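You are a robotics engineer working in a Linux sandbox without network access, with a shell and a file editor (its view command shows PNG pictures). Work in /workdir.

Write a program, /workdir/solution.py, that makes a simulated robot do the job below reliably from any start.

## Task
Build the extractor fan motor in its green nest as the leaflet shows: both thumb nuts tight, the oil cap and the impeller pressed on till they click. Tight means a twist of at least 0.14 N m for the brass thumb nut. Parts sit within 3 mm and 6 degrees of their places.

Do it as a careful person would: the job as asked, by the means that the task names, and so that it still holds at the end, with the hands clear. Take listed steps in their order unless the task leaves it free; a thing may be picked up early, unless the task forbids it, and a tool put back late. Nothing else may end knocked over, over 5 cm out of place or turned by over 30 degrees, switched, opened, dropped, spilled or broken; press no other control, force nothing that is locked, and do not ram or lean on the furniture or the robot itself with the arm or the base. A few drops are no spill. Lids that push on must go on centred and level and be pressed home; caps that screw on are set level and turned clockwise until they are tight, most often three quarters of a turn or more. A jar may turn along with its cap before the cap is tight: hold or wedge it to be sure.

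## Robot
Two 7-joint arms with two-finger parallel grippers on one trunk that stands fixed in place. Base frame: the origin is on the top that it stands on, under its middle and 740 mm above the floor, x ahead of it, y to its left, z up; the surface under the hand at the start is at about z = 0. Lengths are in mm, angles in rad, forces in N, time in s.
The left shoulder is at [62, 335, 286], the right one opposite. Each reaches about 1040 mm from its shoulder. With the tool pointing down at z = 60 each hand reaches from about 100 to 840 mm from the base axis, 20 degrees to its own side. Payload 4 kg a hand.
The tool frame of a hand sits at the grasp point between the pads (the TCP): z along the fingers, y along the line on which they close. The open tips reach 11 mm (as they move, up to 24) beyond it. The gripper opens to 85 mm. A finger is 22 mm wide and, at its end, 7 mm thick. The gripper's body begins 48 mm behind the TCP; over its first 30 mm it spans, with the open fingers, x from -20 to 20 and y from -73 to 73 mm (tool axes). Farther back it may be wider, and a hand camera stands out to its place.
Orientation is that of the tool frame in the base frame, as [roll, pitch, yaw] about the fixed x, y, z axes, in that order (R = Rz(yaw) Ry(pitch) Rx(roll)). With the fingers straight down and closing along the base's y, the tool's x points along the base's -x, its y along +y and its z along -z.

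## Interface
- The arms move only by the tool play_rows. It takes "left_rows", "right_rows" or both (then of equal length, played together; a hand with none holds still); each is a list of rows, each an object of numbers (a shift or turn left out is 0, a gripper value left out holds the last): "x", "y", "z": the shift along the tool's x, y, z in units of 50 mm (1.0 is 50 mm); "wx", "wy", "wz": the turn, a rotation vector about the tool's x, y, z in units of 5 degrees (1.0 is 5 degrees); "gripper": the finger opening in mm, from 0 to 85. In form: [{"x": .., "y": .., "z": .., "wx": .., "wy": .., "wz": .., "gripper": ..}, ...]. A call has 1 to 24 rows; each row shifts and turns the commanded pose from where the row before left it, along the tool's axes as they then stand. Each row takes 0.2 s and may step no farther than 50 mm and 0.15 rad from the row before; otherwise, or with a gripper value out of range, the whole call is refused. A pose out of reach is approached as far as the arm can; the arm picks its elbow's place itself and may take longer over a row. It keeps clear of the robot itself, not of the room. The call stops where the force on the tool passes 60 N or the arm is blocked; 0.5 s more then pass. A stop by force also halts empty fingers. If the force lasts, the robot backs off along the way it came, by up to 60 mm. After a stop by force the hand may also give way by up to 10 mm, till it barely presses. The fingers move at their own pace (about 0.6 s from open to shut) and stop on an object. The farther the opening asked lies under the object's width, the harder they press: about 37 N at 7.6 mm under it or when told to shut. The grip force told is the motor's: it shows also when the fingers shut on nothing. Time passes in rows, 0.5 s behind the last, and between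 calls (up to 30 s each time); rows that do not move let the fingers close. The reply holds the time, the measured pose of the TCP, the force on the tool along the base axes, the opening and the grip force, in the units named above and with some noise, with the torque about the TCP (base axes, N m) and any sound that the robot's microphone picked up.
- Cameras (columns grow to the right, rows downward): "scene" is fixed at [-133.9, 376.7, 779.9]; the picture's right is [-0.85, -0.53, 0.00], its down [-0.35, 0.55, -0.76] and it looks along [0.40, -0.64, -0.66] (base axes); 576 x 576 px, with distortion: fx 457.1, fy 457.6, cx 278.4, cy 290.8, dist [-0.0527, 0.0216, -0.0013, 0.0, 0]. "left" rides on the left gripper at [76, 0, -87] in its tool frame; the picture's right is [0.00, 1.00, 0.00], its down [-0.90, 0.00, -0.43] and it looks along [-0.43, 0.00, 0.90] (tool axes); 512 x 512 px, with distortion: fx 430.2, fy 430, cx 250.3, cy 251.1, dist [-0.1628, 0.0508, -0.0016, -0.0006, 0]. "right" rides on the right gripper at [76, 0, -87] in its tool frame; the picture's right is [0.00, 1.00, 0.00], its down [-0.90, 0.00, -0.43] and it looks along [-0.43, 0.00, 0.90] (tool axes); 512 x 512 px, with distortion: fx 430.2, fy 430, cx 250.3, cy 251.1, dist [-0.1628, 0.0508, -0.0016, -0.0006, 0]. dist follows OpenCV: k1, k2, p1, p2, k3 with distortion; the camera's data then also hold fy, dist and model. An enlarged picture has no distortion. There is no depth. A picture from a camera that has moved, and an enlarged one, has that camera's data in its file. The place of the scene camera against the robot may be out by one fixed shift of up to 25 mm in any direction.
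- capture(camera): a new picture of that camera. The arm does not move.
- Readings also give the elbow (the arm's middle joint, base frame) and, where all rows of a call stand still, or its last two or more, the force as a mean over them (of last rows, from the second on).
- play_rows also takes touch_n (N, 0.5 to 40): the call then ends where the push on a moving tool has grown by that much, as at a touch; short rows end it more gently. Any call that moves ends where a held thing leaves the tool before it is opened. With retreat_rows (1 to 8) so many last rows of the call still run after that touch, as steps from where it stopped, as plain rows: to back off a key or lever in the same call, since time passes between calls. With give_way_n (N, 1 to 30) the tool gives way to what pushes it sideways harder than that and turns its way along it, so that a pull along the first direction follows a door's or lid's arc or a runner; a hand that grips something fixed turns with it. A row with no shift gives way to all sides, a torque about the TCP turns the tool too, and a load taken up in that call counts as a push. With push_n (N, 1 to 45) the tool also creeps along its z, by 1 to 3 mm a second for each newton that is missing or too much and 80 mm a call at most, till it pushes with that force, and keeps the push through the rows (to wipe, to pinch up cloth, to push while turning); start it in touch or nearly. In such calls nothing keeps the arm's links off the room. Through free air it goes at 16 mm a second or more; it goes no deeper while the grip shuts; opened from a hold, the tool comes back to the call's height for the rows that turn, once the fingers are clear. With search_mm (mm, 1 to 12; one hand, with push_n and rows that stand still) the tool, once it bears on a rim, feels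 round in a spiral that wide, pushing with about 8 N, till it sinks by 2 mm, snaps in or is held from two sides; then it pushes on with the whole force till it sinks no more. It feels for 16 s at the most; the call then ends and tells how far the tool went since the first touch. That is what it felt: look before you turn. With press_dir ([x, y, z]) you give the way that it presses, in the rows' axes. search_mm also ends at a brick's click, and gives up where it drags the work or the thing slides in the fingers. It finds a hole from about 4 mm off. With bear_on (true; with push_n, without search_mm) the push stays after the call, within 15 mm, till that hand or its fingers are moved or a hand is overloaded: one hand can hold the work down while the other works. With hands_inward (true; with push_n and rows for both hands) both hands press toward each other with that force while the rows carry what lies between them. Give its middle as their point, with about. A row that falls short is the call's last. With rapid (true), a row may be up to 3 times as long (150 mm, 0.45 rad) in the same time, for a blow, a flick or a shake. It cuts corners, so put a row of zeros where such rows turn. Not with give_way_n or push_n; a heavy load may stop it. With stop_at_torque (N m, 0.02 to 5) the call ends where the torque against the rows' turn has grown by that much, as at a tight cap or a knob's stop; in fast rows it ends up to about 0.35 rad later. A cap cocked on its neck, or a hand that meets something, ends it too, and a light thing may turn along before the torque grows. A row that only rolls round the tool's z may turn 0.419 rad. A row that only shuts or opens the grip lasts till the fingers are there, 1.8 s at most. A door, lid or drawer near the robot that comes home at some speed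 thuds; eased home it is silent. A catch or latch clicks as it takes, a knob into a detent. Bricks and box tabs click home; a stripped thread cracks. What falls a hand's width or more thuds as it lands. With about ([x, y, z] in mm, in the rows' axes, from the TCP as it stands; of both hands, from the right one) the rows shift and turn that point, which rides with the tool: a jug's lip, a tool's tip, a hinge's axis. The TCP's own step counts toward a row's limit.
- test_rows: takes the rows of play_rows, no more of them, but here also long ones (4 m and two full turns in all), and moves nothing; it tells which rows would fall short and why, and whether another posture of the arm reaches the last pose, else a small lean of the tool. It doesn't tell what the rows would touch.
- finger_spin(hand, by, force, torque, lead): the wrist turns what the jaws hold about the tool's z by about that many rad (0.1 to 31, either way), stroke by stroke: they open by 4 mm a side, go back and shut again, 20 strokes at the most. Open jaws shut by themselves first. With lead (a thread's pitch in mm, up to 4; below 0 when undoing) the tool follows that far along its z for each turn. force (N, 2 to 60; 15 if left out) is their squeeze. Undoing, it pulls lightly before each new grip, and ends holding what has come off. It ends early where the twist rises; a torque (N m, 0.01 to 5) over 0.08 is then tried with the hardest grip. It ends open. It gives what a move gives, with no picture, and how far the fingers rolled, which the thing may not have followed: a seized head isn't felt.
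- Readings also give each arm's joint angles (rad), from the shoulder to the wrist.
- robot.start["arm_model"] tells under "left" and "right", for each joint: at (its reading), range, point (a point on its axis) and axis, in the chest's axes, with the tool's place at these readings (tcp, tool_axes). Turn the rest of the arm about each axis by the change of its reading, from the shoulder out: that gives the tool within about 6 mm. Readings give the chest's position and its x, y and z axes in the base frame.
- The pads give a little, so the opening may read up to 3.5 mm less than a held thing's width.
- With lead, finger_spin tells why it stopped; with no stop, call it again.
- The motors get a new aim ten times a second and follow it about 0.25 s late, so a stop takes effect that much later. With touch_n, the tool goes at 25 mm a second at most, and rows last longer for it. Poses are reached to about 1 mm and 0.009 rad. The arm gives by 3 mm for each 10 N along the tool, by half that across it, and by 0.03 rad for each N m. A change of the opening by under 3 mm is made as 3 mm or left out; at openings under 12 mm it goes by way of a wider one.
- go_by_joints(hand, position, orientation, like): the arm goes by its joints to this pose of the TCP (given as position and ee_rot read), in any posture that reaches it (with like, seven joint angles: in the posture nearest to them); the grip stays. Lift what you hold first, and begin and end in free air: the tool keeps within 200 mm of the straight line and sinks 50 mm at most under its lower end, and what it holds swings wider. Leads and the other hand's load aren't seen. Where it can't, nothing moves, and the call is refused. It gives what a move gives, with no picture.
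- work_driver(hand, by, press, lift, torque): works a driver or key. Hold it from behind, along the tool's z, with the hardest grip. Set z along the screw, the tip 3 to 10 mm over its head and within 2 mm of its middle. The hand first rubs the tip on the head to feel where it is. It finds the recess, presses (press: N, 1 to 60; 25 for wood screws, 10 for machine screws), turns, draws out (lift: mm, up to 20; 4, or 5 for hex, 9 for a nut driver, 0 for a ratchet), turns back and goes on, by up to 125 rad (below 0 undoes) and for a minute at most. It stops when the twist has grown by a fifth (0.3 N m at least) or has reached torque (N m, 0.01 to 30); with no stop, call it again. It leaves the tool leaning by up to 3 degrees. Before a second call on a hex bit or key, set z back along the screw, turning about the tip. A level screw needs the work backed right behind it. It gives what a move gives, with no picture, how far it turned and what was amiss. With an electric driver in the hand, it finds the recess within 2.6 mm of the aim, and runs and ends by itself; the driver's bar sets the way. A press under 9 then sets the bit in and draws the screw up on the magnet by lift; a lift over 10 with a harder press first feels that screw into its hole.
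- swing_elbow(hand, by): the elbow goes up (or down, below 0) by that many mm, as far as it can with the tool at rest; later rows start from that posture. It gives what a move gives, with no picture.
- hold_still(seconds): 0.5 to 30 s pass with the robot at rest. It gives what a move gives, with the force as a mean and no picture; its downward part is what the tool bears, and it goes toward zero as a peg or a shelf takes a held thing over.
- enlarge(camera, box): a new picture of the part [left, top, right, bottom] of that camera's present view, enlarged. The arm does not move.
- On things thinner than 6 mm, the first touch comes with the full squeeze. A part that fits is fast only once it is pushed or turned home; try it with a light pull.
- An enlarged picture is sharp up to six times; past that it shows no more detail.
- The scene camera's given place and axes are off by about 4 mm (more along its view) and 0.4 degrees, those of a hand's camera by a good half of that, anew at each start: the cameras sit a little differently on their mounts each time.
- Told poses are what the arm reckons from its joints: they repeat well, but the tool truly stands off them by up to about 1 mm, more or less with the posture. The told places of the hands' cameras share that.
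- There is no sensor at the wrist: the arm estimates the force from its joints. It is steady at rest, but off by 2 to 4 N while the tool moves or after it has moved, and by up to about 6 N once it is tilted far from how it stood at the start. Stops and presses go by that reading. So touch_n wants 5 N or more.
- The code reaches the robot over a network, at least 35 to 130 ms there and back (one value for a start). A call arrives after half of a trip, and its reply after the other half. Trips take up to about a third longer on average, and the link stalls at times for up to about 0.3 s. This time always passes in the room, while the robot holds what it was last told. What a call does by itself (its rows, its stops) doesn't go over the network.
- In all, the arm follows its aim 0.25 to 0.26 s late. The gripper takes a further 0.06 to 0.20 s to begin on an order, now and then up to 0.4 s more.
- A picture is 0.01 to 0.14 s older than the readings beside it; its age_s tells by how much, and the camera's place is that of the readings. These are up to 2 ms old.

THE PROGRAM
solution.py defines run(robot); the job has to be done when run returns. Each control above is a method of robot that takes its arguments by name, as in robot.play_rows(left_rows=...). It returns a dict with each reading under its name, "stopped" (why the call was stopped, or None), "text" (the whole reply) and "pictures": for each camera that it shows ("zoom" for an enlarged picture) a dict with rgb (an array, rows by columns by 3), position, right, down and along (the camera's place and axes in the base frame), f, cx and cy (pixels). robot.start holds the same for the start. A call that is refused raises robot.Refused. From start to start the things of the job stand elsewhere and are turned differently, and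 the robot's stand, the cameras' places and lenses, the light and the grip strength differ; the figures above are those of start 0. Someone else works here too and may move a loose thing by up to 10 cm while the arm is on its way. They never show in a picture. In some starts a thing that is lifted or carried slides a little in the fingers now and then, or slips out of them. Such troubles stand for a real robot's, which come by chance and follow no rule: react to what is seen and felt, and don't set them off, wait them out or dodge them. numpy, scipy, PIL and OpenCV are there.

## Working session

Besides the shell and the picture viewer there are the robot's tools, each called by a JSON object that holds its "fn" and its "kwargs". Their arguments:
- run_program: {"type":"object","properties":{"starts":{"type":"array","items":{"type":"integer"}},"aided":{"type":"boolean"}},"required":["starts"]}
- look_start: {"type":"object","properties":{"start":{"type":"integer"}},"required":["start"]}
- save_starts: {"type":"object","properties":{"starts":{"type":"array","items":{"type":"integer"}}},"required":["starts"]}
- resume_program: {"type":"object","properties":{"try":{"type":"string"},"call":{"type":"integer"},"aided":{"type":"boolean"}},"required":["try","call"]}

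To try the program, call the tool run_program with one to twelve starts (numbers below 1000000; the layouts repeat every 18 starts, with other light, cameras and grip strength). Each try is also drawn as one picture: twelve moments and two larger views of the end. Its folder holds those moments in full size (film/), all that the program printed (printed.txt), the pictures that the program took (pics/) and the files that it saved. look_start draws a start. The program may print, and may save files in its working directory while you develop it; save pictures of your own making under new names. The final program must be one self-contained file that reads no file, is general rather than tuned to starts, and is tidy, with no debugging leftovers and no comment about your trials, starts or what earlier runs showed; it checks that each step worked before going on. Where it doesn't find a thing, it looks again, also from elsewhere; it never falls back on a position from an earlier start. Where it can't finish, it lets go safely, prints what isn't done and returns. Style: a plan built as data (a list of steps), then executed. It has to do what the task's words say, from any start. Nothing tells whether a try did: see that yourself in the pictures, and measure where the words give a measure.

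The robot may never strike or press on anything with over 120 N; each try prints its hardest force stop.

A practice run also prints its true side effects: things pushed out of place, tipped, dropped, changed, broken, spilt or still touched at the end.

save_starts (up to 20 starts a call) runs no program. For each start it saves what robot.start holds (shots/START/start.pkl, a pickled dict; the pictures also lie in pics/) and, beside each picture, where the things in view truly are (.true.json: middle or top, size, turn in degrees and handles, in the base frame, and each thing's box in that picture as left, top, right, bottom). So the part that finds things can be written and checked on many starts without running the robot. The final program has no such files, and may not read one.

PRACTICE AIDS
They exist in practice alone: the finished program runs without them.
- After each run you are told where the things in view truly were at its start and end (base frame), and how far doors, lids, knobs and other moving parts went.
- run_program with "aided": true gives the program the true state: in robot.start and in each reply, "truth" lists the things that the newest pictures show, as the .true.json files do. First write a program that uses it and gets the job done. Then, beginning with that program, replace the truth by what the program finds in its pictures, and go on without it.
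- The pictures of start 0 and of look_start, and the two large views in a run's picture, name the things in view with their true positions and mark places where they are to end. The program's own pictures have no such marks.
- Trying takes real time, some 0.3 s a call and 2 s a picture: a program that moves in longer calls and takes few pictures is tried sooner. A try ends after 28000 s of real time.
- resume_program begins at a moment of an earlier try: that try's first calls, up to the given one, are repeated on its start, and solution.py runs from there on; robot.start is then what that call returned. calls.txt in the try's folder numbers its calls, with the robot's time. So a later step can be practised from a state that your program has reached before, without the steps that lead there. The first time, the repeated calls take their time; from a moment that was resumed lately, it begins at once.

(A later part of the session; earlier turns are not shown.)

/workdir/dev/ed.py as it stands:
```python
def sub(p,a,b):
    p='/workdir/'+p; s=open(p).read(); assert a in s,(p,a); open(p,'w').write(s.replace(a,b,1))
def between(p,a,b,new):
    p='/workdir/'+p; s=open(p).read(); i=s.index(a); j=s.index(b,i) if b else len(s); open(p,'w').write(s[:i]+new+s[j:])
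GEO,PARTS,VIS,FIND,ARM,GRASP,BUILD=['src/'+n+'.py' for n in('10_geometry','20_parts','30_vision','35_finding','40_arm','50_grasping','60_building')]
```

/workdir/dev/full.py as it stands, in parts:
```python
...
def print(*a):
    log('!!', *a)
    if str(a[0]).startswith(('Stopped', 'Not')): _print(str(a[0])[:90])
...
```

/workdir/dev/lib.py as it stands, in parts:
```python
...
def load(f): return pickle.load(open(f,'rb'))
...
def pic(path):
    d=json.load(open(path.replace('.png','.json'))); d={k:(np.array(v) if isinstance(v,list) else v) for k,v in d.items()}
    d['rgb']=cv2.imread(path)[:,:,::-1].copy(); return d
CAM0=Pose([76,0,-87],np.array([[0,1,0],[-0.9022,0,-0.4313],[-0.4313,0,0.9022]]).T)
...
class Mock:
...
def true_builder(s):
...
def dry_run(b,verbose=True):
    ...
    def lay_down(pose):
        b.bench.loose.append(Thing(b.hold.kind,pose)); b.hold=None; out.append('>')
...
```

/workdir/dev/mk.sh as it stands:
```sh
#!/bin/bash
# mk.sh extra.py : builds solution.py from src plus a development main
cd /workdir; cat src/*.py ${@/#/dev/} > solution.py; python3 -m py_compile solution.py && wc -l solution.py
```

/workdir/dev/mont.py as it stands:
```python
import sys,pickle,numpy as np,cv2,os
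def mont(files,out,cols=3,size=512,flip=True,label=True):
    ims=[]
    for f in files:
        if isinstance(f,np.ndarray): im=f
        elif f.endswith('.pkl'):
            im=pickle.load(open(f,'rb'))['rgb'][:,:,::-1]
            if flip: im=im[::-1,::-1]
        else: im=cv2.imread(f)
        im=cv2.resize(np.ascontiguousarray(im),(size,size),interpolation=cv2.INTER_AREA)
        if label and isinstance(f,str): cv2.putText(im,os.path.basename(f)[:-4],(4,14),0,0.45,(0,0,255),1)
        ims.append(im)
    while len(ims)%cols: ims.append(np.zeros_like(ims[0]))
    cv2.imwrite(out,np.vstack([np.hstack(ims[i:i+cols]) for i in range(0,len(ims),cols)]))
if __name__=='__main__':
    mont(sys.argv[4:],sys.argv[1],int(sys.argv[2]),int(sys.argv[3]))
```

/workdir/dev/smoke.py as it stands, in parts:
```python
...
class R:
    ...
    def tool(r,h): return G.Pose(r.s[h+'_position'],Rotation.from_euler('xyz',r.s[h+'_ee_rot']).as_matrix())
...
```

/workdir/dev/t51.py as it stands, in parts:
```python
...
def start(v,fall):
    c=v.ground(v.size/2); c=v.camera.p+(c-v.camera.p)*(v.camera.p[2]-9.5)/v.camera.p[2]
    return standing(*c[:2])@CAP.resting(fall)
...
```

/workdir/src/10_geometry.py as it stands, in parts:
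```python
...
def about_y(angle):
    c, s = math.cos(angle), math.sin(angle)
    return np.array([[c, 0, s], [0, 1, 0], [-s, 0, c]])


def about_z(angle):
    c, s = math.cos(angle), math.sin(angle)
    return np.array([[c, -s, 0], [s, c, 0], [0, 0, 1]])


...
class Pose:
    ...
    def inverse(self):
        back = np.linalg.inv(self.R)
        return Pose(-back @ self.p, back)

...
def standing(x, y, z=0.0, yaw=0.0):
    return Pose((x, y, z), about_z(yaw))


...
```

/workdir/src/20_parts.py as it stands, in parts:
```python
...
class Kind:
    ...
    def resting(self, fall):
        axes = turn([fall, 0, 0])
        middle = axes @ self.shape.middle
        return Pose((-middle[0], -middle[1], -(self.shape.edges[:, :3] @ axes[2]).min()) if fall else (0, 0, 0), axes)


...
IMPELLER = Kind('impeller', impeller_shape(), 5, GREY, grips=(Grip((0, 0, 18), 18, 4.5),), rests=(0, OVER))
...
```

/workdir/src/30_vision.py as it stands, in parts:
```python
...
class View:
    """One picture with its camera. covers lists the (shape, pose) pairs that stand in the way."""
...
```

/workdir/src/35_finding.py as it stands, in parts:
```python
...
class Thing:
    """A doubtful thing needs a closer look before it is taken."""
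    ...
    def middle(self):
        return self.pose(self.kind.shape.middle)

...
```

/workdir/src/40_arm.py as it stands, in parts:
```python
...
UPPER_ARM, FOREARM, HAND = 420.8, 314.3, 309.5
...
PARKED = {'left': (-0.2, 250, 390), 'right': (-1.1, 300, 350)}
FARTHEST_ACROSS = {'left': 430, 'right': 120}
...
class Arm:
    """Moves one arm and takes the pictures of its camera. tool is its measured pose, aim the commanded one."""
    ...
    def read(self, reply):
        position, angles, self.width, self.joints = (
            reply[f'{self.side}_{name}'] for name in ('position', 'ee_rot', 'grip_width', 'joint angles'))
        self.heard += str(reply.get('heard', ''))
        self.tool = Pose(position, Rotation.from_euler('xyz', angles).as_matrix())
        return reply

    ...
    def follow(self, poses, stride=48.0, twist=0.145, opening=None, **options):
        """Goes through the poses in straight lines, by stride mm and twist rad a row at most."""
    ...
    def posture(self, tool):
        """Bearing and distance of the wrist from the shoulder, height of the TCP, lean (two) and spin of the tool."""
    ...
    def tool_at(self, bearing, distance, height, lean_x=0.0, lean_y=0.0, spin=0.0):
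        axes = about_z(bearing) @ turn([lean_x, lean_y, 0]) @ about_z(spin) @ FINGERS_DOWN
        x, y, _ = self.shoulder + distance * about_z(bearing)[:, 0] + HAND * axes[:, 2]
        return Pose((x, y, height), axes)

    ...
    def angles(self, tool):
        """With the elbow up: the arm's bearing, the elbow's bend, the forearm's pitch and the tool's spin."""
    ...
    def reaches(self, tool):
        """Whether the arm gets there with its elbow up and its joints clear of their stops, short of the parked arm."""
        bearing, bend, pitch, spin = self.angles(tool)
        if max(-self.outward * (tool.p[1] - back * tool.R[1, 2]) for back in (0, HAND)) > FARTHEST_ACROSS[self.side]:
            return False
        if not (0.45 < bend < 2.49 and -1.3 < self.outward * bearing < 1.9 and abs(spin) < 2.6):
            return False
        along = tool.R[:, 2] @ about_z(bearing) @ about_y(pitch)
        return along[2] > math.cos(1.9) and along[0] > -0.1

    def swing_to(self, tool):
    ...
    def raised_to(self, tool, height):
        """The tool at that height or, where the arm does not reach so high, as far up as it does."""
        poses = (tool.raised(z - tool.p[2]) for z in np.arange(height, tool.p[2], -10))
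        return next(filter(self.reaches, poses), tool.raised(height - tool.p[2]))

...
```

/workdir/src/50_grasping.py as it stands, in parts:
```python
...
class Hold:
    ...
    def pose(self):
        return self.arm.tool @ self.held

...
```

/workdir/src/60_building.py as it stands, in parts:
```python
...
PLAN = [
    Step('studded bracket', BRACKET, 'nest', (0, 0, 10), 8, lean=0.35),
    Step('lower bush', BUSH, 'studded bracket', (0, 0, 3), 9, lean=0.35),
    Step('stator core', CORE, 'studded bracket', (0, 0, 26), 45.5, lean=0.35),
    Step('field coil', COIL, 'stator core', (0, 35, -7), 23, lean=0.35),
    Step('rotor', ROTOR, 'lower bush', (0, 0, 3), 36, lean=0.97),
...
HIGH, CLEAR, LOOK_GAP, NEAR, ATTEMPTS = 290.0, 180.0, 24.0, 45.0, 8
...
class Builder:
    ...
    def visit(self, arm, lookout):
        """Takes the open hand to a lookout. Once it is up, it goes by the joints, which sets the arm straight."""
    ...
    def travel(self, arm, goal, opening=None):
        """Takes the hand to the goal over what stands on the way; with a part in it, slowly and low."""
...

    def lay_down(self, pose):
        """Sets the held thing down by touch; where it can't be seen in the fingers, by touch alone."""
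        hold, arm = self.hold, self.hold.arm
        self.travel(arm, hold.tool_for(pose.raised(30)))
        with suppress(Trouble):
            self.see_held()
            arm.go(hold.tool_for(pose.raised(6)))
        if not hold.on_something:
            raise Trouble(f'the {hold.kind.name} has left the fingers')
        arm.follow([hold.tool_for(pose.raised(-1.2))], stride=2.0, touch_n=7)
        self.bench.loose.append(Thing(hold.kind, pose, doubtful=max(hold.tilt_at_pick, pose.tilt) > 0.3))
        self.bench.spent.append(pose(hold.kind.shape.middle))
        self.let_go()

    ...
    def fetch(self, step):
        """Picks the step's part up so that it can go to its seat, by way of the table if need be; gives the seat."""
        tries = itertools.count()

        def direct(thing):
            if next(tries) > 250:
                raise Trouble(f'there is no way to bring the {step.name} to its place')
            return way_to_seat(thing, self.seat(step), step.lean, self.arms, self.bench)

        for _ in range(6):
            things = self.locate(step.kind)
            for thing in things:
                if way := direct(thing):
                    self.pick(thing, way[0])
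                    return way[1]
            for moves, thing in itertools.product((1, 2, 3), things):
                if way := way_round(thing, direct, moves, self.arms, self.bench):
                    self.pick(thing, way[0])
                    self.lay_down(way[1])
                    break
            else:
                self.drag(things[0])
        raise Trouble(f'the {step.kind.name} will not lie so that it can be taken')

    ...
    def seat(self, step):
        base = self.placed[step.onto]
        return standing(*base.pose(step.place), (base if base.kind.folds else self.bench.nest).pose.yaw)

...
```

View /workdir/runs/046_start1014/film.png

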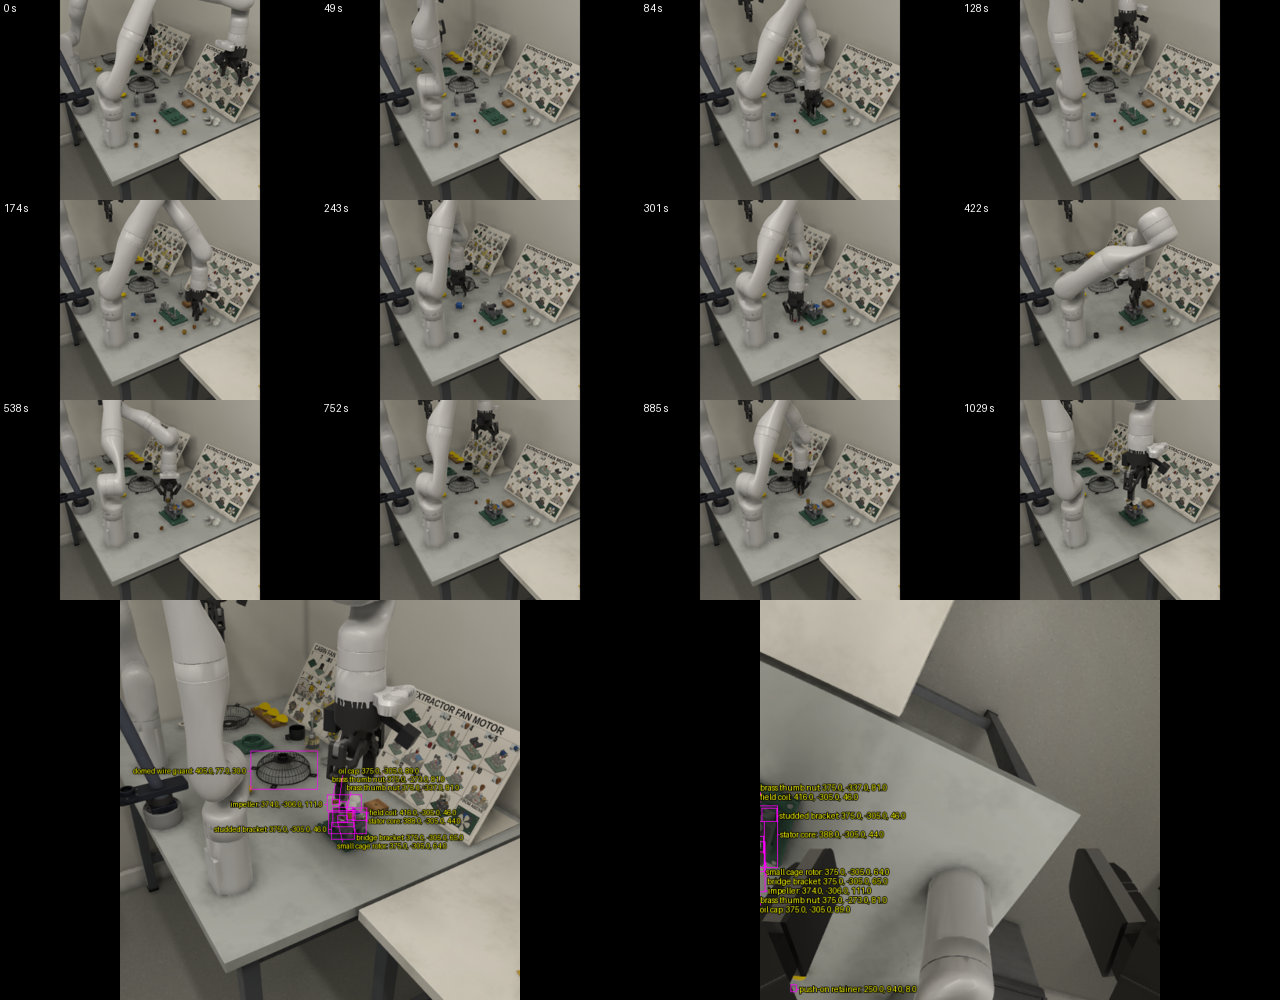

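```bash
cd /workdir/dev; cat > t53.py <<'EOF'
from lib import *
D=f'/workdir/runs/{sys.argv[1]}/pics/'; lo,hi=int(sys.argv[2]),int(sys.argv[3])
b=Builder(Mock(int(sys.argv[1].split('start')[1]))); arm=b.arms[0]
fs=[f for f in sorted(glob.glob(D+'*_zoom.png'),key=lambda f:int(os.path.basename(f).split('_')[0])) if lo<=int(os.path.basename(f).split('_')[0])<=hi]
for f in fs:
    v=View(pic(f)); tool=v.camera@CAM0.inverse(); P=arm.posture(tool); a=arm.angles(tool)
    along=tool.R[:,2]@about_z(a[0])@about_y(a[2])
    print(os.path.basename(f)[:3],'tool',tool.p.round(),'z',tool.R[:,2],'bearing %.2f dist %.0f lean %.2f %.2f spin %.2f bend %.2f'%(P[0],P[1],P[3],P[4],P[5],a[1]),'along',along,arm.reaches(tool))
mont(fs[:30],'/workdir/tmp/m.png',6,256)
EOF
python3 t53.py 046_start1014 385 545
```

```text
408 tool [ 375. -275.  168.] z [-0.01 -0.   -1.  ] bearing 0.18 dist 323 lean -0.00 0.01 spin -2.83 bend 2.10 along [ 0.73 -0.    0.69] False
409 tool [ 375. -275.  168.] z [-0.01 -0.   -1.  ] bearing 0.18 dist 323 lean -0.00 0.01 spin -2.83 bend 2.11 along [ 0.73 -0.    0.69] False
410 tool [ 375. -275.  168.] z [-0.01 -0.   -1.  ] bearing 0.18 dist 323 lean -0.00 0.01 spin -2.83 bend 2.11 along [ 0.73 -0.    0.69] False
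413 tool [ 289. -360.   79.] z [-0.14 -0.1  -0.98] bearing 0.01 dist 272 lean -0.10 0.14 spin -2.50 bend 2.38 along [ 0.49 -0.1   0.87] True
420 tool [ 381. -160.   59.] z [ 0.14  0.1  -0.99] bearing 0.47 dist 311 lean 0.02 -0.17 spin 0.14 bend 2.28 along [0.2  0.02 0.98] True
431 tool [ 379. -284.  344.] z [ 0.    0.01 -1.  ] bearing 0.14 dist 322 lean 0.00 -0.00 spin 0.35 bend 1.71 along [0.99 0.01 0.17] True
434 tool [ 459. -119.  345.] z [-0.  0. -1.] bearing 0.49 dist 452 lean 0.00 0.00 spin 0.00 bend 1.33 along [1.   0.   0.09] True
438 tool [278. -93. 345.] z [-0.  0. -1.] bearing 0.83 dist 322 lean 0.00 0.00 spin -0.34 bend 1.71 along [0.99 0.   0.16] True
440 tool [ 418. -135.   68.] z [-0.48 -0.32 -0.82] bearing 0.53 dist 585 lean -0.04 0.61 spin 0.07 bend 1.31 along [ 0.99 -0.04  0.09] True
449 tool [ 402. -137.   92.] z [ 0.75 -0.31 -0.58] bearing 1.21 dist 311 lean -0.95 0.03 spin -1.53 bend 2.32 along [ 0.06 -0.81  0.58] True
454 tool [ 402. -136.   96.] z [ 0.76 -0.3  -0.58] bearing 1.21 dist 307 lean -0.95 0.02 spin -1.54 bend 2.33 along [ 0.05 -0.82  0.58] True
460 tool [ 402. -136.  100.] z [ 0.76 -0.3  -0.58] bearing 1.21 dist 306 lean -0.95 0.01 spin -1.55 bend 2.33 along [ 0.05 -0.81  0.58] True
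464 tool [ 402. -135.  108.] z [ 0.76 -0.29 -0.58] bearing 1.21 dist 305 lean -0.95 0.01 spin -1.55 bend 2.33 along [ 0.06 -0.81  0.58] True
478 tool [ 483. -178.  344.] z [ 0.  0. -1.] bearing 0.34 dist 448 lean 0.00 -0.00 spin 0.14 bend 1.34 along [0.99 0.   0.1 ] True
479 tool [ 483. -178.  344.] z [ 0.  0. -1.] bearing 0.34 dist 448 lean 0.00 -0.00 spin 0.14 bend 1.34 along [0.99 0.   0.1 ] True
482 tool [428. -72. 345.] z [-0.01  0.   -1.  ] bearing 0.61 dist 451 lean 0.01 0.00 spin -0.13 bend 1.33 along [1.   0.01 0.09] True
483 tool [428. -71. 345.] z [-0.01  0.   -1.  ] bearing 0.61 dist 451 lean 0.01 0.00 spin -0.13 bend 1.33 along [1.   0.01 0.09] True
486 tool [ 381. -271.  345.] z [ 0. -0. -1.] bearing 0.18 dist 326 lean -0.00 -0.00 spin 0.33 bend 1.70 along [ 0.99 -0.    0.16] True
490 tool [ 456. -105.  345.] z [ 0. -0. -1.] bearing 0.52 dist 456 lean 0.00 0.00 spin 0.00 bend 1.31 along [ 1.   -0.    0.09] True
493 tool [274. -84. 345.] z [-0.01  0.   -1.  ] bearing 0.85 dist 327 lean 0.01 0.00 spin -0.33 bend 1.70 along [0.99 0.01 0.16] True
495 tool [ 352. -125.   69.] z [ 0.4  -0.39 -0.83] bearing 1.10 dist 368 lean -0.57 0.18 spin 1.27 bend 2.12 along [ 0.45 -0.54  0.71] True
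505 tool [ 405. -152.   93.] z [ 0.74 -0.32 -0.59] bearing 1.18 dist 301 lean -0.94 0.02 spin -1.51 bend 2.34 along [ 0.03 -0.81  0.59] True
509 tool [ 405. -150.   54.] z [ 0.71 -0.44 -0.55] bearing 1.20 dist 341 lean -0.98 0.18 spin -1.76 bend 2.20 along [ 0.16 -0.82  0.54] True
521 tool [ 415. -283.  346.] z [-0.  0. -1.] bearing 0.13 dist 359 lean 0.00 0.00 spin 0.31 bend 1.61 along [0.99 0.   0.15] True
524 tool [ 497. -124.  345.] z [ 0.01  0.   -1.  ] bearing 0.44 dist 481 lean 0.00 -0.01 spin 0.01 bend 1.22 along [1.   0.   0.07] True
527 tool [322. -88. 345.] z [ 0.  0. -1.] bearing 0.75 dist 357 lean 0.00 0.00 spin -0.31 bend 1.62 along [0.99 0.   0.16] True
530 tool [ 459. -184.   68.] z [-0.5   0.29 -0.82] bearing 0.10 dist 555 lean 0.36 0.50 spin -0.65 bend 1.44 along [0.91 0.34 0.25] True
537 tool [ 405. -111.   55.] z [ 0.7  -0.43 -0.57] bearing 1.22 dist 376 lean -0.94 0.20 spin -1.77 bend 2.09 along [ 0.24 -0.8   0.54] True
545 tool [ 426. -243.  345.] z [-0.  0. -1.] bearing 0.23 dist 377 lean 0.00 0.00 spin 0.29 bend 1.56 along [0.99 0.   0.15] True
```

View /workdir/tmp/m.png

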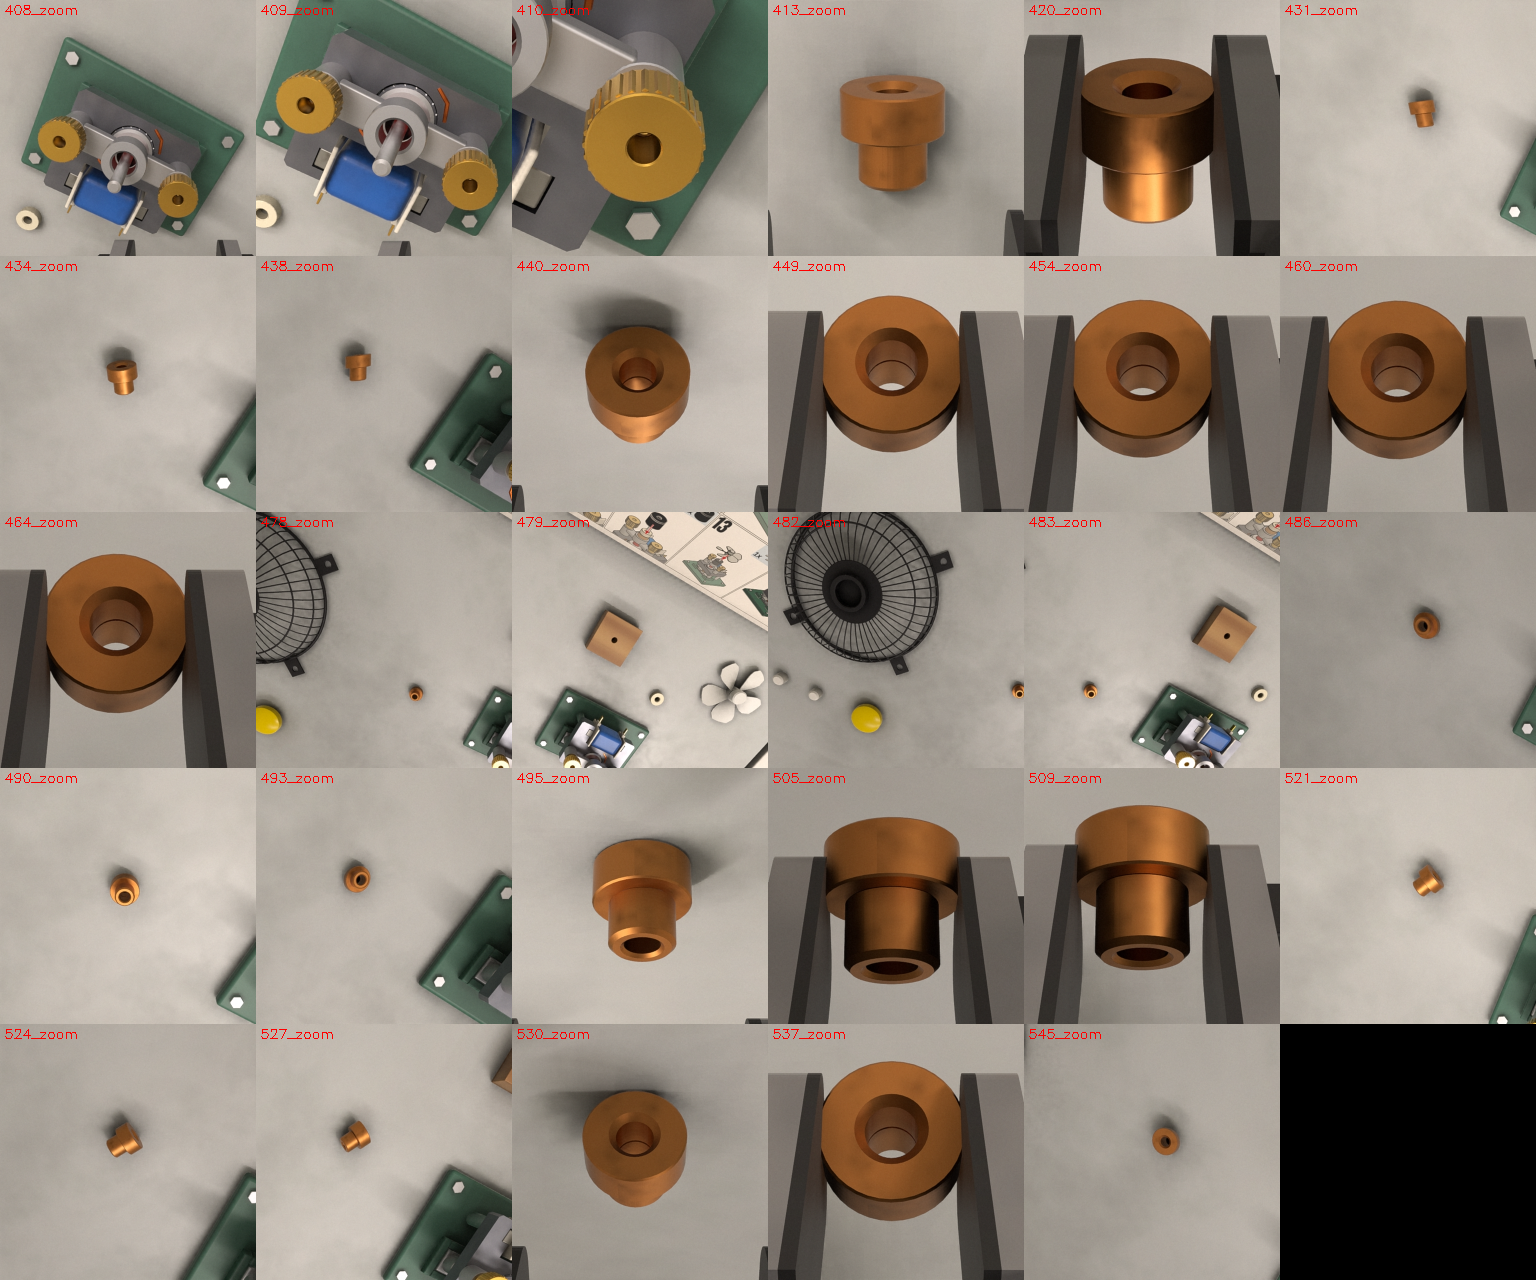

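```bash
cd /workdir; cat > dev/e14.py <<'EOF'

# ---- why does a leaning pose near the trunk fall short?
def run(robot):
    b = Builder(robot); np.set_printoptions(precision=2, suppress=True)
    for arm in reversed(b.arms):
        arm.follow([arm.raised_to(arm.tool, max(arm.tool.p[2], HIGH + 45))]); b.visit(arm, PARKED[arm.side])
    arm = b.arms[0]
    for post in [(1.21, 311, 140, -0.95, 0.03, -1.53), (1.21, 341, 140, -0.95, 0.18, -1.76), (0.9, 311, 140, -0.95, 0.03, -1.53), (1.21, 311, 140, 0.0, 0.0, 0.0), (0.2, 311, 140, -0.95, 0.03, -1.53), (0.2, 311, 140, 0.95, 0.03, 1.53)]:
        b.visit(arm, (0.5, 450, 345))
        goal = arm.tool_at(*post)
        try: b.travel(arm, goal)
        except Trouble as e: print(e)
        print(post, 'at', arm.tool.p, np.array(arm.joints))
        d = np.array([0, 0, -12.0]) @ arm.tool.R / 50
        r = robot.test_rows(right_rows=[dict(x=d[0], y=d[1], z=d[2])] * 10)
        print('   ', r['text'][:330].replace('\n', ' '))
EOF
dev/mk.sh e14.py
```

```text
2155 solution.py
```

{"fn": "run_program", "kwargs": {"starts": [1014], "aided": true}}

```text
start 1014: the program ran to its end; ended at 97 s after 44 calls; force stops 0; side effects: none; picture: runs/047_start1014/film.png
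truly, at the start (base frame, mm): studded bracket middle [283.0, -88.0, 36.0], turned 68.0 degrees; bronze bush middle [249.0, -376.0, 9.0], turned 117.0 degrees; stator core middle [371.0, -90.0, 8.0], turned -114.0 degrees; field coil middle [205.0, -224.0, 17.0], turned -121.0 degrees; small cage rotor middle [539.0, -158.0, 48.0], turned -35.0 degrees; shaft spacer middle [286.0, -292.0, 5.0], turned -177.0 degrees; bridge bracket middle [386.0, -208.0, 14.0], turned 40.0 degrees; bronze bush middle [120.0, -412.0, 9.0], turned 148.0 degrees; felt oil ring middle [479.0, -353.0, 4.0], turned -178.0 degrees; brass thumb nut middle [355.0, -448.0, 10.0], turned -178.0 degrees; brass thumb nut middle [555.0, -355.0, 10.0], turned -25.0 degrees; oil cap middle [151.0, -352.0, 10.0], turned 103.0 degrees; impeller middle [532.0, -440.0, 12.0], turned -167.0 degrees; domed wire guard middle [405.0, 77.0, 30.0], turned -90.0 degrees; centre cap middle [250.0, 20.0, 10.0], turned -90.0 degrees; push-on retainer middle [250.0, 94.0, 8.0], turned -90.0 degrees
truly, at the end (base frame, mm): studded bracket middle [283.0, -88.0, 36.0], turned 68.0 degrees; bronze bush middle [249.0, -376.0, 9.0], turned 117.0 degrees; stator core middle [371.0, -90.0, 8.0], turned -114.0 degrees; field coil middle [205.0, -224.0, 17.0], turned -121.0 degrees; small cage rotor middle [539.0, -158.0, 48.0], turned -35.0 degrees; shaft spacer middle [286.0, -292.0, 5.0], turned -177.0 degrees; bridge bracket middle [386.0, -208.0, 14.0], turned 40.0 degrees; bronze bush middle [120.0, -412.0, 9.0], turned 148.0 degrees; felt oil ring middle [479.0, -353.0, 4.0], turned -178.0 degrees; brass thumb nut middle [355.0, -448.0, 10.0], turned -178.0 degrees; brass thumb nut middle [555.0, -355.0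, 10.0], turned -25.0 degrees; oil cap middle [151.0, -352.0, 10.0], turned 103.0 degrees; impeller middle [532.0, -440.0, 12.0], turned -167.0 degrees; centre cap middle [250.0, 20.0, 10.0], turned -90.0 degrees; domed wire guard middle [405.0, 77.0, 30.0], turned -90.0 degrees; push-on retainer middle [250.0, 94.0, 8.0], turned -90.0 degrees
(1.21, 311, 140, -0.95, 0.03, -1.53) at [ 402.1 -135.6  140.2] [ 1.48  0.64  0.37  2.32  1.34  0.76 -2.75]
    right hand would fall short: row 10 (row 10: joint 6, 7 at its end (1 is at the shoulder); short by 13.0 mm and 0.0 rad; another posture of the arm reaches the last pose)
(1.21, 341, 140, -0.95, 0.18, -1.76) at [ 397.6 -143.8  140.2] [ 1.32  0.66  0.15  2.22  1.19  0.95 -2.8 ]
    every row is in reach
(0.9, 311, 140, -0.95, 0.03, -1.53) at [ 445.8 -249.3  139. ] [ 1.16  0.64  0.36  2.32  1.35  0.76 -2.77]
    every row is in reach
(1.21, 311, 140, 0.0, 0.0, 0.0) at [169.4 -39.1 140.3] [ 0.95  0.28 -0.31  2.18  0.13  0.69 -0.14]
    every row is in reach
(0.2, 311, 140, -0.95, 0.03, -1.53) at [ 407.3 -516.6  140.3] [ 0.44  0.64  0.34  2.31  1.34  0.78 -2.76]
    every row is in reach
(0.2, 311, 140, 0.95, 0.03, 1.53) at [306.8 -22.4 139.8] [-0.02  0.65 -0.29  2.3  -1.34  0.8   2.77]
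    every row is in reach
```

```bash
cd /workdir/dev; python3 -c "
from lib import *
s=load('/workdir/shots/0/start.pkl'); print(np.array(s['arm_model']['right']['range']))"; python3 t53.py 046_start1022 385 470 | cut -c1-110
```

```text
[[-3.05  3.05]
 [-2.2   2.2 ]
 [-3.05  3.05]
 [ 0.03  2.53]
 [-3.05  3.05]
 [-2.04  2.04]
 [-3.05  3.05]]
391 tool [468. -47. 345.] z [ 0.03  0.03 -1.  ] bearing 0.60 dist 482 lean 0.00 -0.05 spin 0.12 bend 1.22 alon
392 tool [468. -47. 344.] z [ 0.03  0.03 -1.  ] bearing 0.60 dist 482 lean 0.00 -0.05 spin 0.12 bend 1.22 alon
395 tool [391.  39. 345.] z [ 0.03  0.04 -1.  ] bearing 0.83 dist 480 lean 0.01 -0.05 spin -0.10 bend 1.22 alo
396 tool [391.  39. 345.] z [ 0.03  0.04 -1.  ] bearing 0.83 dist 480 lean 0.01 -0.05 spin -0.10 bend 1.22 alo
401 tool [332.  28. 344.] z [ 0.  0. -1.] bearing 0.92 dist 449 lean 0.00 0.00 spin -1.49 bend 1.34 along [1. 
404 tool [485.  57. 345.] z [ 0.07 -0.04 -1.  ] bearing 0.78 dist 568 lean -0.08 -0.02 spin -1.36 bend 0.81 al
408 tool [450. 210. 344.] z [ 0.  0. -1.] bearing 0.95 dist 666 lean -0.00 -0.00 spin -1.52 bend 0.00 along [ 
414 tool [459.  77.  80.] z [-0.27  0.18 -0.94] bearing 0.63 dist 597 lean 0.31 0.12 spin -0.18 bend 1.23 alon
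429 tool [434.  21. 345.] z [ 0.02 -0.02 -1.  ] bearing 0.77 dist 514 lean -0.03 0.00 spin -1.34 bend 1.08 alo
430 tool [434.  21. 345.] z [ 0.02 -0.02 -1.  ] bearing 0.77 dist 514 lean -0.03 0.00 spin -1.34 bend 1.08 alo
433 tool [497. 120. 344.] z [ 0.02 -0.01 -1.  ] bearing 0.81 dist 625 lean -0.02 -0.01 spin -1.37 bend 0.33 al
434 tool [497. 120. 344.] z [ 0.02 -0.01 -1.  ] bearing 0.81 dist 625 lean -0.02 -0.01 spin -1.37 bend 0.33 al
437 tool [332.  26. 343.] z [-0. -0. -1.] bearing 0.92 dist 448 lean 0.00 0.00 spin -1.49 bend 1.34 along [1. 
440 tool [485.  56. 344.] z [ 0.07 -0.05 -1.  ] bearing 0.78 dist 568 lean -0.09 -0.02 spin -1.36 bend 0.82 al
443 tool [449. 209. 344.] z [ 0.  0. -1.] bearing 0.94 dist 664 lean 0.00 0.00 spin -1.52 bend 0.00 along [ 0.
450 tool [468.  82.  77.] z [-0.39  0.11 -0.91] bearing 0.62 dist 651 lean 0.33 0.26 spin -0.14 bend 0.95 alon
457 tool [372. -13.  56.] z [-0.54  0.57 -0.61] bearing 0.28 dist 501 lean 0.81 0.42 spin 2.04 bend 1.66 along
466 tool [ 404. -114.  345.] z [ 0. -0. -1.] bearing 0.56 dist 406 lean -0.00 -0.00 spin 0.28 bend 1.48 along 
469 tool [400.  43. 345.] z [ 0.05  0.06 -1.  ] bearing 0.83 dist 479 lean 0.01 -0.08 spin 0.01 bend 1.23 alon
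```

View /workdir/tmp/m.png

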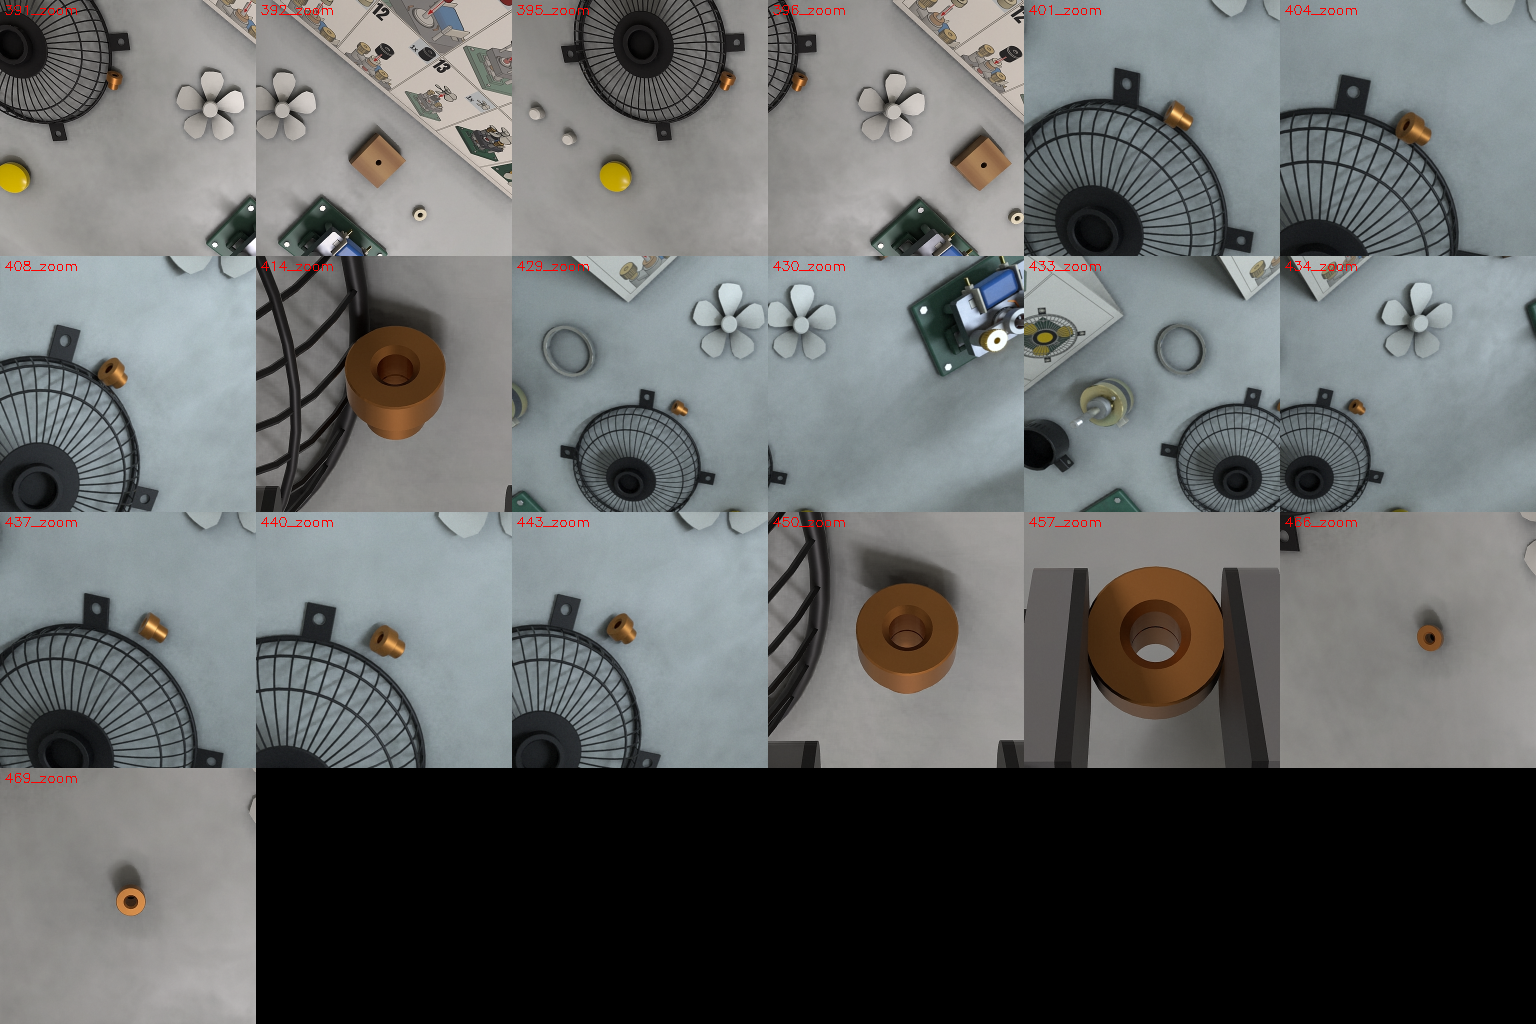

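```bash
cd /workdir/dev; cat > x.py <<'EOF'
from ed import *
sub(ARM, '''        along = tool.R[:, 2] @ about_z(bearing) @ about_y(pitch)
        return along[2] > math.cos(1.9) and along[0] > -0.1
''', '''        wrist = (about_z(bearing) @ about_y(pitch)).T @ tool.R
        last_joint = math.atan2(wrist[2, 1], wrist[2, 0]) if wrist[2, 2] < 0.96 else spin
        return wrist[2, 2] > math.cos(1.9) and wrist[0, 2] > -0.1 and abs(last_joint) < 2.65
''')
sub(BUILD, '''    def lay_down(self, pose):
        """Sets the held thing down by touch; where it can't be seen in the fingers, by touch alone."""
        hold, arm = self.hold, self.hold.arm
''', '''    def lay_down(self, pose, doubtful=False):
        """Sets the held thing down by touch; where it can't be seen in the fingers, by touch alone."""
        hold, arm = self.hold, self.hold.arm
        self.bench.spent.append(pose(hold.kind.shape.middle))
''')
sub(BUILD, '''        self.bench.loose.append(Thing(hold.kind, pose, doubtful=max(hold.tilt_at_pick, pose.tilt) > 0.3))
        self.bench.spent.append(pose(hold.kind.shape.middle))
''', '''        self.bench.loose.append(Thing(hold.kind, pose, doubtful or max(hold.tilt_at_pick, pose.tilt) > 0.3))
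''')
sub(BUILD, '''            self.lay_down(way[1])

    def find_in_place''', '''            self.lay_down(way[1], doubtful=True)

    def find_in_place''')
sub(BUILD, '45.0, 8\n', '45.0, 12\n')
EOF
python3 x.py; cat > t54.py <<'EOF'
from lib import *
b=Builder(Mock(0)); arm=b.arms[0]
for post in [(1.21, 311, 140, -0.95, 0.03, -1.53),(1.21, 311, 54, -0.95, 0.03, -1.53), (1.21, 341, 140, -0.95, 0.18, -1.76),(1.21, 341, 54, -0.95, 0.18, -1.76), (1.21, 311, 140, 0.0, 0.0, 1.0),(0.2, 311, 140, 0.95, 0.03, 1.53),(0.28,501,56,.81,.42,2.04)]:
    t=arm.tool_at(*post); bearing,bend,pitch,spin=arm.angles(t); w=(about_z(bearing)@about_y(pitch)).T@t.R
    print(post,round(math.atan2(w[2,1],w[2,0]),2),w[:,2],arm.reaches(t))
EOF
python3 t54.py; cat t28.py; cat drops.py
```

```text
(1.21, 311, 140, -0.95, 0.03, -1.53) -2.82 [ 0.15 -0.81  0.56] False
(1.21, 311, 54, -0.95, 0.03, -1.53) -3.14 [-0.01 -0.81  0.58] False
(1.21, 341, 140, -0.95, 0.18, -1.76) -2.84 [ 0.3  -0.81  0.51] False
(1.21, 341, 54, -0.95, 0.18, -1.76) -3.11 [ 0.17 -0.81  0.56] False
(1.21, 311, 140, 0.0, 0.0, 1.0) 1.0 [0.64 0.   0.77] True
(0.2, 311, 140, 0.95, 0.03, 1.53) 2.82 [0.15 0.81 0.56] False
(0.28, 501, 56, 0.81, 0.42, 2.04) 2.65 [0.61 0.7  0.36] False
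from lib import *
for s in map(int,sys.argv[1:]): print(s,dry_run(true_builder(s)),flush=True)

# ---- forced drops
_D = {'rate': 0.6, 'armed': False, 'done': set()}
_insert, _play = Builder.insert, Arm.play
def insert(self, step, seat):
    rng = _D.setdefault('rng', np.random.default_rng(int(self.arms[0].lens.rgb.sum())))
    _D['armed'] = step.name not in _D['done'] and rng.random() < _D['rate'] and self.hold
    _D['done'].add(step.name)
    return _insert(self, step, seat)
def play(self, rows, **options):
    hold, rng = _D['armed'], _D.get('rng')
    if not hold or options: return _play(self, rows, **options)
    _D['armed'] = False
    k = min(max(0, len(rows) - 3), int(rng.random() * 1.15 * len(rows)))
    rows = [dict(r) for r in rows[:k + 3]]; rows[max(0, k - 1)]['gripper'] = min(85.0, hold.grip.width + 8)
    _play(self, rows)
    r = _play(self, [{'gripper': float(hold.grip.shut)}])
    log('   forced drop', k, len(rows))
    return {**r, 'stopped': 'forced drop'}
Builder.insert, Arm.play = insert, play
```

```bash
cd /workdir/dev; cat > x.py <<'EOF'
from ed import *
sub(ARM, '''        last_joint = math.atan2(wrist[2, 1], wrist[2, 0]) if wrist[2, 2] < 0.96 else spin
        return wrist[2, 2] > math.cos(1.9) and wrist[0, 2] > -0.1 and abs(last_joint) < 2.65
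''', '''        more_spin = math.remainder(math.atan2(wrist[2, 1], wrist[2, 0]) - spin, 2 * math.pi) * (wrist[2, 2] < 0.96)
        return wrist[2, 2] > math.cos(1.9) and wrist[0, 2] > -0.1 and abs(spin + more_spin) < 2.8
''')
EOF
python3 x.py; python3 t54.py; cat t31.py; sed -n 60,140p lib.py; nproc
```

```text
(1.21, 311, 140, -0.95, 0.03, -1.53) -2.82 [ 0.15 -0.81  0.56] False
(1.21, 311, 54, -0.95, 0.03, -1.53) -3.14 [-0.01 -0.81  0.58] False
(1.21, 341, 140, -0.95, 0.18, -1.76) -2.84 [ 0.3  -0.81  0.51] False
(1.21, 341, 54, -0.95, 0.18, -1.76) -3.11 [ 0.17 -0.81  0.56] False
(1.21, 311, 140, 0.0, 0.0, 1.0) 1.0 [0.64 0.   0.77] True
(0.2, 311, 140, 0.95, 0.03, 1.53) 2.82 [0.15 0.81 0.56] False
(0.28, 501, 56, 0.81, 0.42, 2.04) 2.65 [0.61 0.7  0.36] True
from lib import *
for s in map(int,sys.argv[1:]):
    t=time.time(); b=Builder(Mock(s)); b.bench.update(survey(s)); print(s,[c for c in compare(b.bench,s)],[p[:2].round().tolist() for p in b.bench.oddities(b.bench.nest.middle,False)],f'{time.time()-t:.0f}s',flush=True)
    out=[]
    for f in glob.glob(f'/workdir/shots/{s%18}/pics/*.true.json'):
        for t in json.load(open(f))['things']:
            if t['name'] in NAMES and not any(np.linalg.norm(np.subtract(t['centre'],o['centre']))<3 for o in out): out.append(t)
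    return out
def true_builder(s):
    b=Builder(Mock(s)); B=b.bench
    for o in truth_full(s):
        k=NAMES[o['name']]; rest=k.resting(SIDE if o['tilt']>45 else 0); P=standing(0,0,0,math.radians(o['yaw']))@rest
        P=P.shifted([*(np.array(o['centre'])-P(k.shape.middle))[:2],0]); B.loose.append(Thing(k,P))
    c=[c for k,c in truth(s) if k is NEST][0]
    B.nest=Thing(NEST,standing(c[0]-12.5,c[1],0,-math.pi/2)); b.placed['nest']=B.nest
    B.used=np.array([t.middle[:2] for t in B.things])
    g=B.ground; B.open=(g[...,0]>-20)&(g[...,0]<c[0]+225)&(g[...,1]<160)&(abs(g[...,1]-(c[1]-250))>8)
    unknown=(~B.open).astype(np.uint8); depth=cv2.distanceTransform(unknown,cv2.DIST_L2,5)*B.CELL
    tops=(g+np.clip(1.6*depth,22,290)[...,None]*UP)[::2,::2]; B.heaps=tops[(depth[::2,::2]>0)&(depth[::2,::2]<220)]
    return b
def dry_run(b,verbose=True):
    out=[]
    def pick(thing,hold):
        b.bench.loose.remove(thing); b.hold=hold; out.append(f'{hold.arm.side[0]}{math.degrees(hold.lean):.0f}'+('' if hold.grip is hold.kind.grips[0] else '*'))
    def lay_down(pose):
        b.bench.loose.append(Thing(b.hold.kind,pose)); b.hold=None; out.append('>')
    def drag(thing):
        way=way_to_drag(thing,b.arms,b.bench,0)
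        if way is None: raise Trouble('no drag')
        thing.pose=thing.pose.shifted(.75*way[2]); out.append('DRAG')
    b.pick,b.lay_down,b.drag=pick,lay_down,drag
    def locate(kind): return [t for t in b.bench.loose if t.kind is kind]
    b.locate=locate
    for step in PLAN:
        out.append(' '+step.name.split()[-1][:4]+':'); t0=time.time()
        try: seat=b.fetch(step)
        except (Trouble,IndexError) as e: out.append(f'FAIL({e})'); seat=b.seat(step)
        if time.time()-t0>4: out.append(f'({time.time()-t0:.0f}s)')
        t=Thing(step.kind,b.seat(step)); b.bench.built.append(t); b.placed[step.name]=t; b.hold=None
    return ''.join(out)
def state(path):
    names={}
    for k in KINDS:
        names[('kind',k.name)]=k
        for i,x in enumerate(k.grips): names[('grip',k.name,i)]=x
    for s in PLAN: names[('step',s.name)]=s
    class U(pickle.Unpickler):
        def persistent_load(self,k): return globals()[k[1]] if k[0]=='class' else names.get(k)
    b=U(open(path,'rb')).load(); b.bench.ground=Bench([]).ground; return b
2
```

```bash
cd /workdir/dev; cat > t55.py <<'EOF'
from lib import *
import lib
old=len(sys.argv)>1 and sys.argv[1]=='old'
if old:
    def reaches(self, tool):
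        bearing, bend, pitch, spin = self.angles(tool)
        if max(-self.outward * (tool.p[1] - back * tool.R[1, 2]) for back in (0, HAND)) > FARTHEST_ACROSS[self.side]: return False
        if not (0.45 < bend < 2.49 and -1.3 < self.outward * bearing < 1.9 and abs(spin) < 2.6): return False
        along = tool.R[:, 2] @ about_z(bearing) @ about_y(pitch)
        return along[2] > math.cos(1.9) and along[0] > -0.1
    Arm.reaches=reaches
rng=np.random.default_rng(1); ALL=list(PLAN); res={}
for s in (0,5,6,10,11,14):
    for i,step in enumerate(ALL):
        if step.name.startswith(('second','lower')): continue
        for fall in step.kind.rests:
            if fall==0 or step.kind is IMPELLER: continue
            b=true_builder(s); B=b.bench
            for st in ALL[:i]:
                B.loose.remove(next(t for t in B.loose if t.kind is st.kind)); t=Thing(st.kind,b.seat(st)); B.built.append(t); b.placed[st.name]=t
            t=next(t for t in B.loose if t.kind is step.kind); B.loose=[x for x in B.loose if x.kind is not step.kind]
            t.pose=standing(*t.middle[:2],0,rng.uniform(0,6.28))@step.kind.resting(fall); B.loose.append(t)
            PLAN[:]=[step]; t0=time.time(); r=dry_run(b); PLAN[:]=ALL
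            res.setdefault((step.name,round(fall,1)),[]).append('F' if 'FAIL' in r else str(r.count('>'))+'d'*r.count('DRAG')+('!' if time.time()-t0>20 else ''))
for k,v in res.items(): print(k,' '.join(v))
EOF
(OMP_NUM_THREADS=1 timeout 560 python3 t55.py old > ../tmp/old.txt 2>&1 &  OMP_NUM_THREADS=1 timeout 560 python3 t55.py > ../tmp/new.txt 2>&1; wait); paste ../tmp/old.txt ../tmp/new.txt | column -t -s$'\t'
```

```text
bash: column: command not found
```

```bash
cd /workdir; paste tmp/old.txt tmp/new.txt | awk -F'\t' '{printf "%-48s %s\n",$1,$2}'
```

```text
(no output)
```

```bash
cd /workdir/dev; python3 - <<'EOF'
s=open('t55.py').read()
s=s.replace("            res.setdefault(","            print(s,step.name,round(fall,1),r[:70],f'{time.time()-t0:.0f}s',flush=True)\n            res.setdefault(").replace("(0,5,6,10,11,14)","(0,6,10)")
open('t55.py','w').write(s)
EOF
(OMP_NUM_THREADS=1 timeout 540 python3 t55.py old > ../tmp/old.txt 2>&1 &  OMP_NUM_THREADS=1 timeout 540 python3 t55.py > ../tmp/new.txt 2>&1; wait); paste ../tmp/old.txt ../tmp/new.txt | awk -F'\t' '{printf "%-70s %s\n",$1,$2}' | sed 's/  */ /g' | grep -v "^(" | cut -c1-200
```

```text
(no output)
```

```bash
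cd /workdir/dev; ls -la ../tmp/old.txt ../tmp/new.txt; cat ../tmp/new.txt | head; OMP_NUM_THREADS=1 timeout 60 python3 -X faulthandler -c "
import faulthandler; faulthandler.dump_traceback_later(40,exit=True)
import sys; sys.argv=['t55.py']; exec(open('t55.py').read())" 2>&1 | tail -20
```

```text
-rw-r--r-- 1 agent agent 0 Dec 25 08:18 ../tmp/new.txt
-rw-r--r-- 1 agent agent 0 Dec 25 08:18 ../tmp/old.txt
Timeout (0:00:40)!
Thread 0x00007fd484d23780 (most recent call first):
  File "/workdir/src/10_geometry.py", line 39 in swing
  File "/workdir/src/40_arm.py", line 121 in posture
  File "/workdir/src/40_arm.py", line 134 in angles
  File "/workdir/src/40_arm.py", line 143 in reaches
  File "/workdir/src/50_grasping.py", line 74 in room
  File "/workdir/src/50_grasping.py", line 122 in ways_to_pick
  File "/workdir/src/50_grasping.py", line 193 in way_round
  File "/workdir/src/50_grasping.py", line 199 in way_round
  File "/workdir/src/50_grasping.py", line 199 in way_round
  File "/workdir/src/60_building.py", line 327 in fetch
  File "/workdir/dev/lib.py", line 92 in dry_run
  File "<string>", line 23 in <module>
  File "<string>", line 3 in <module>
```

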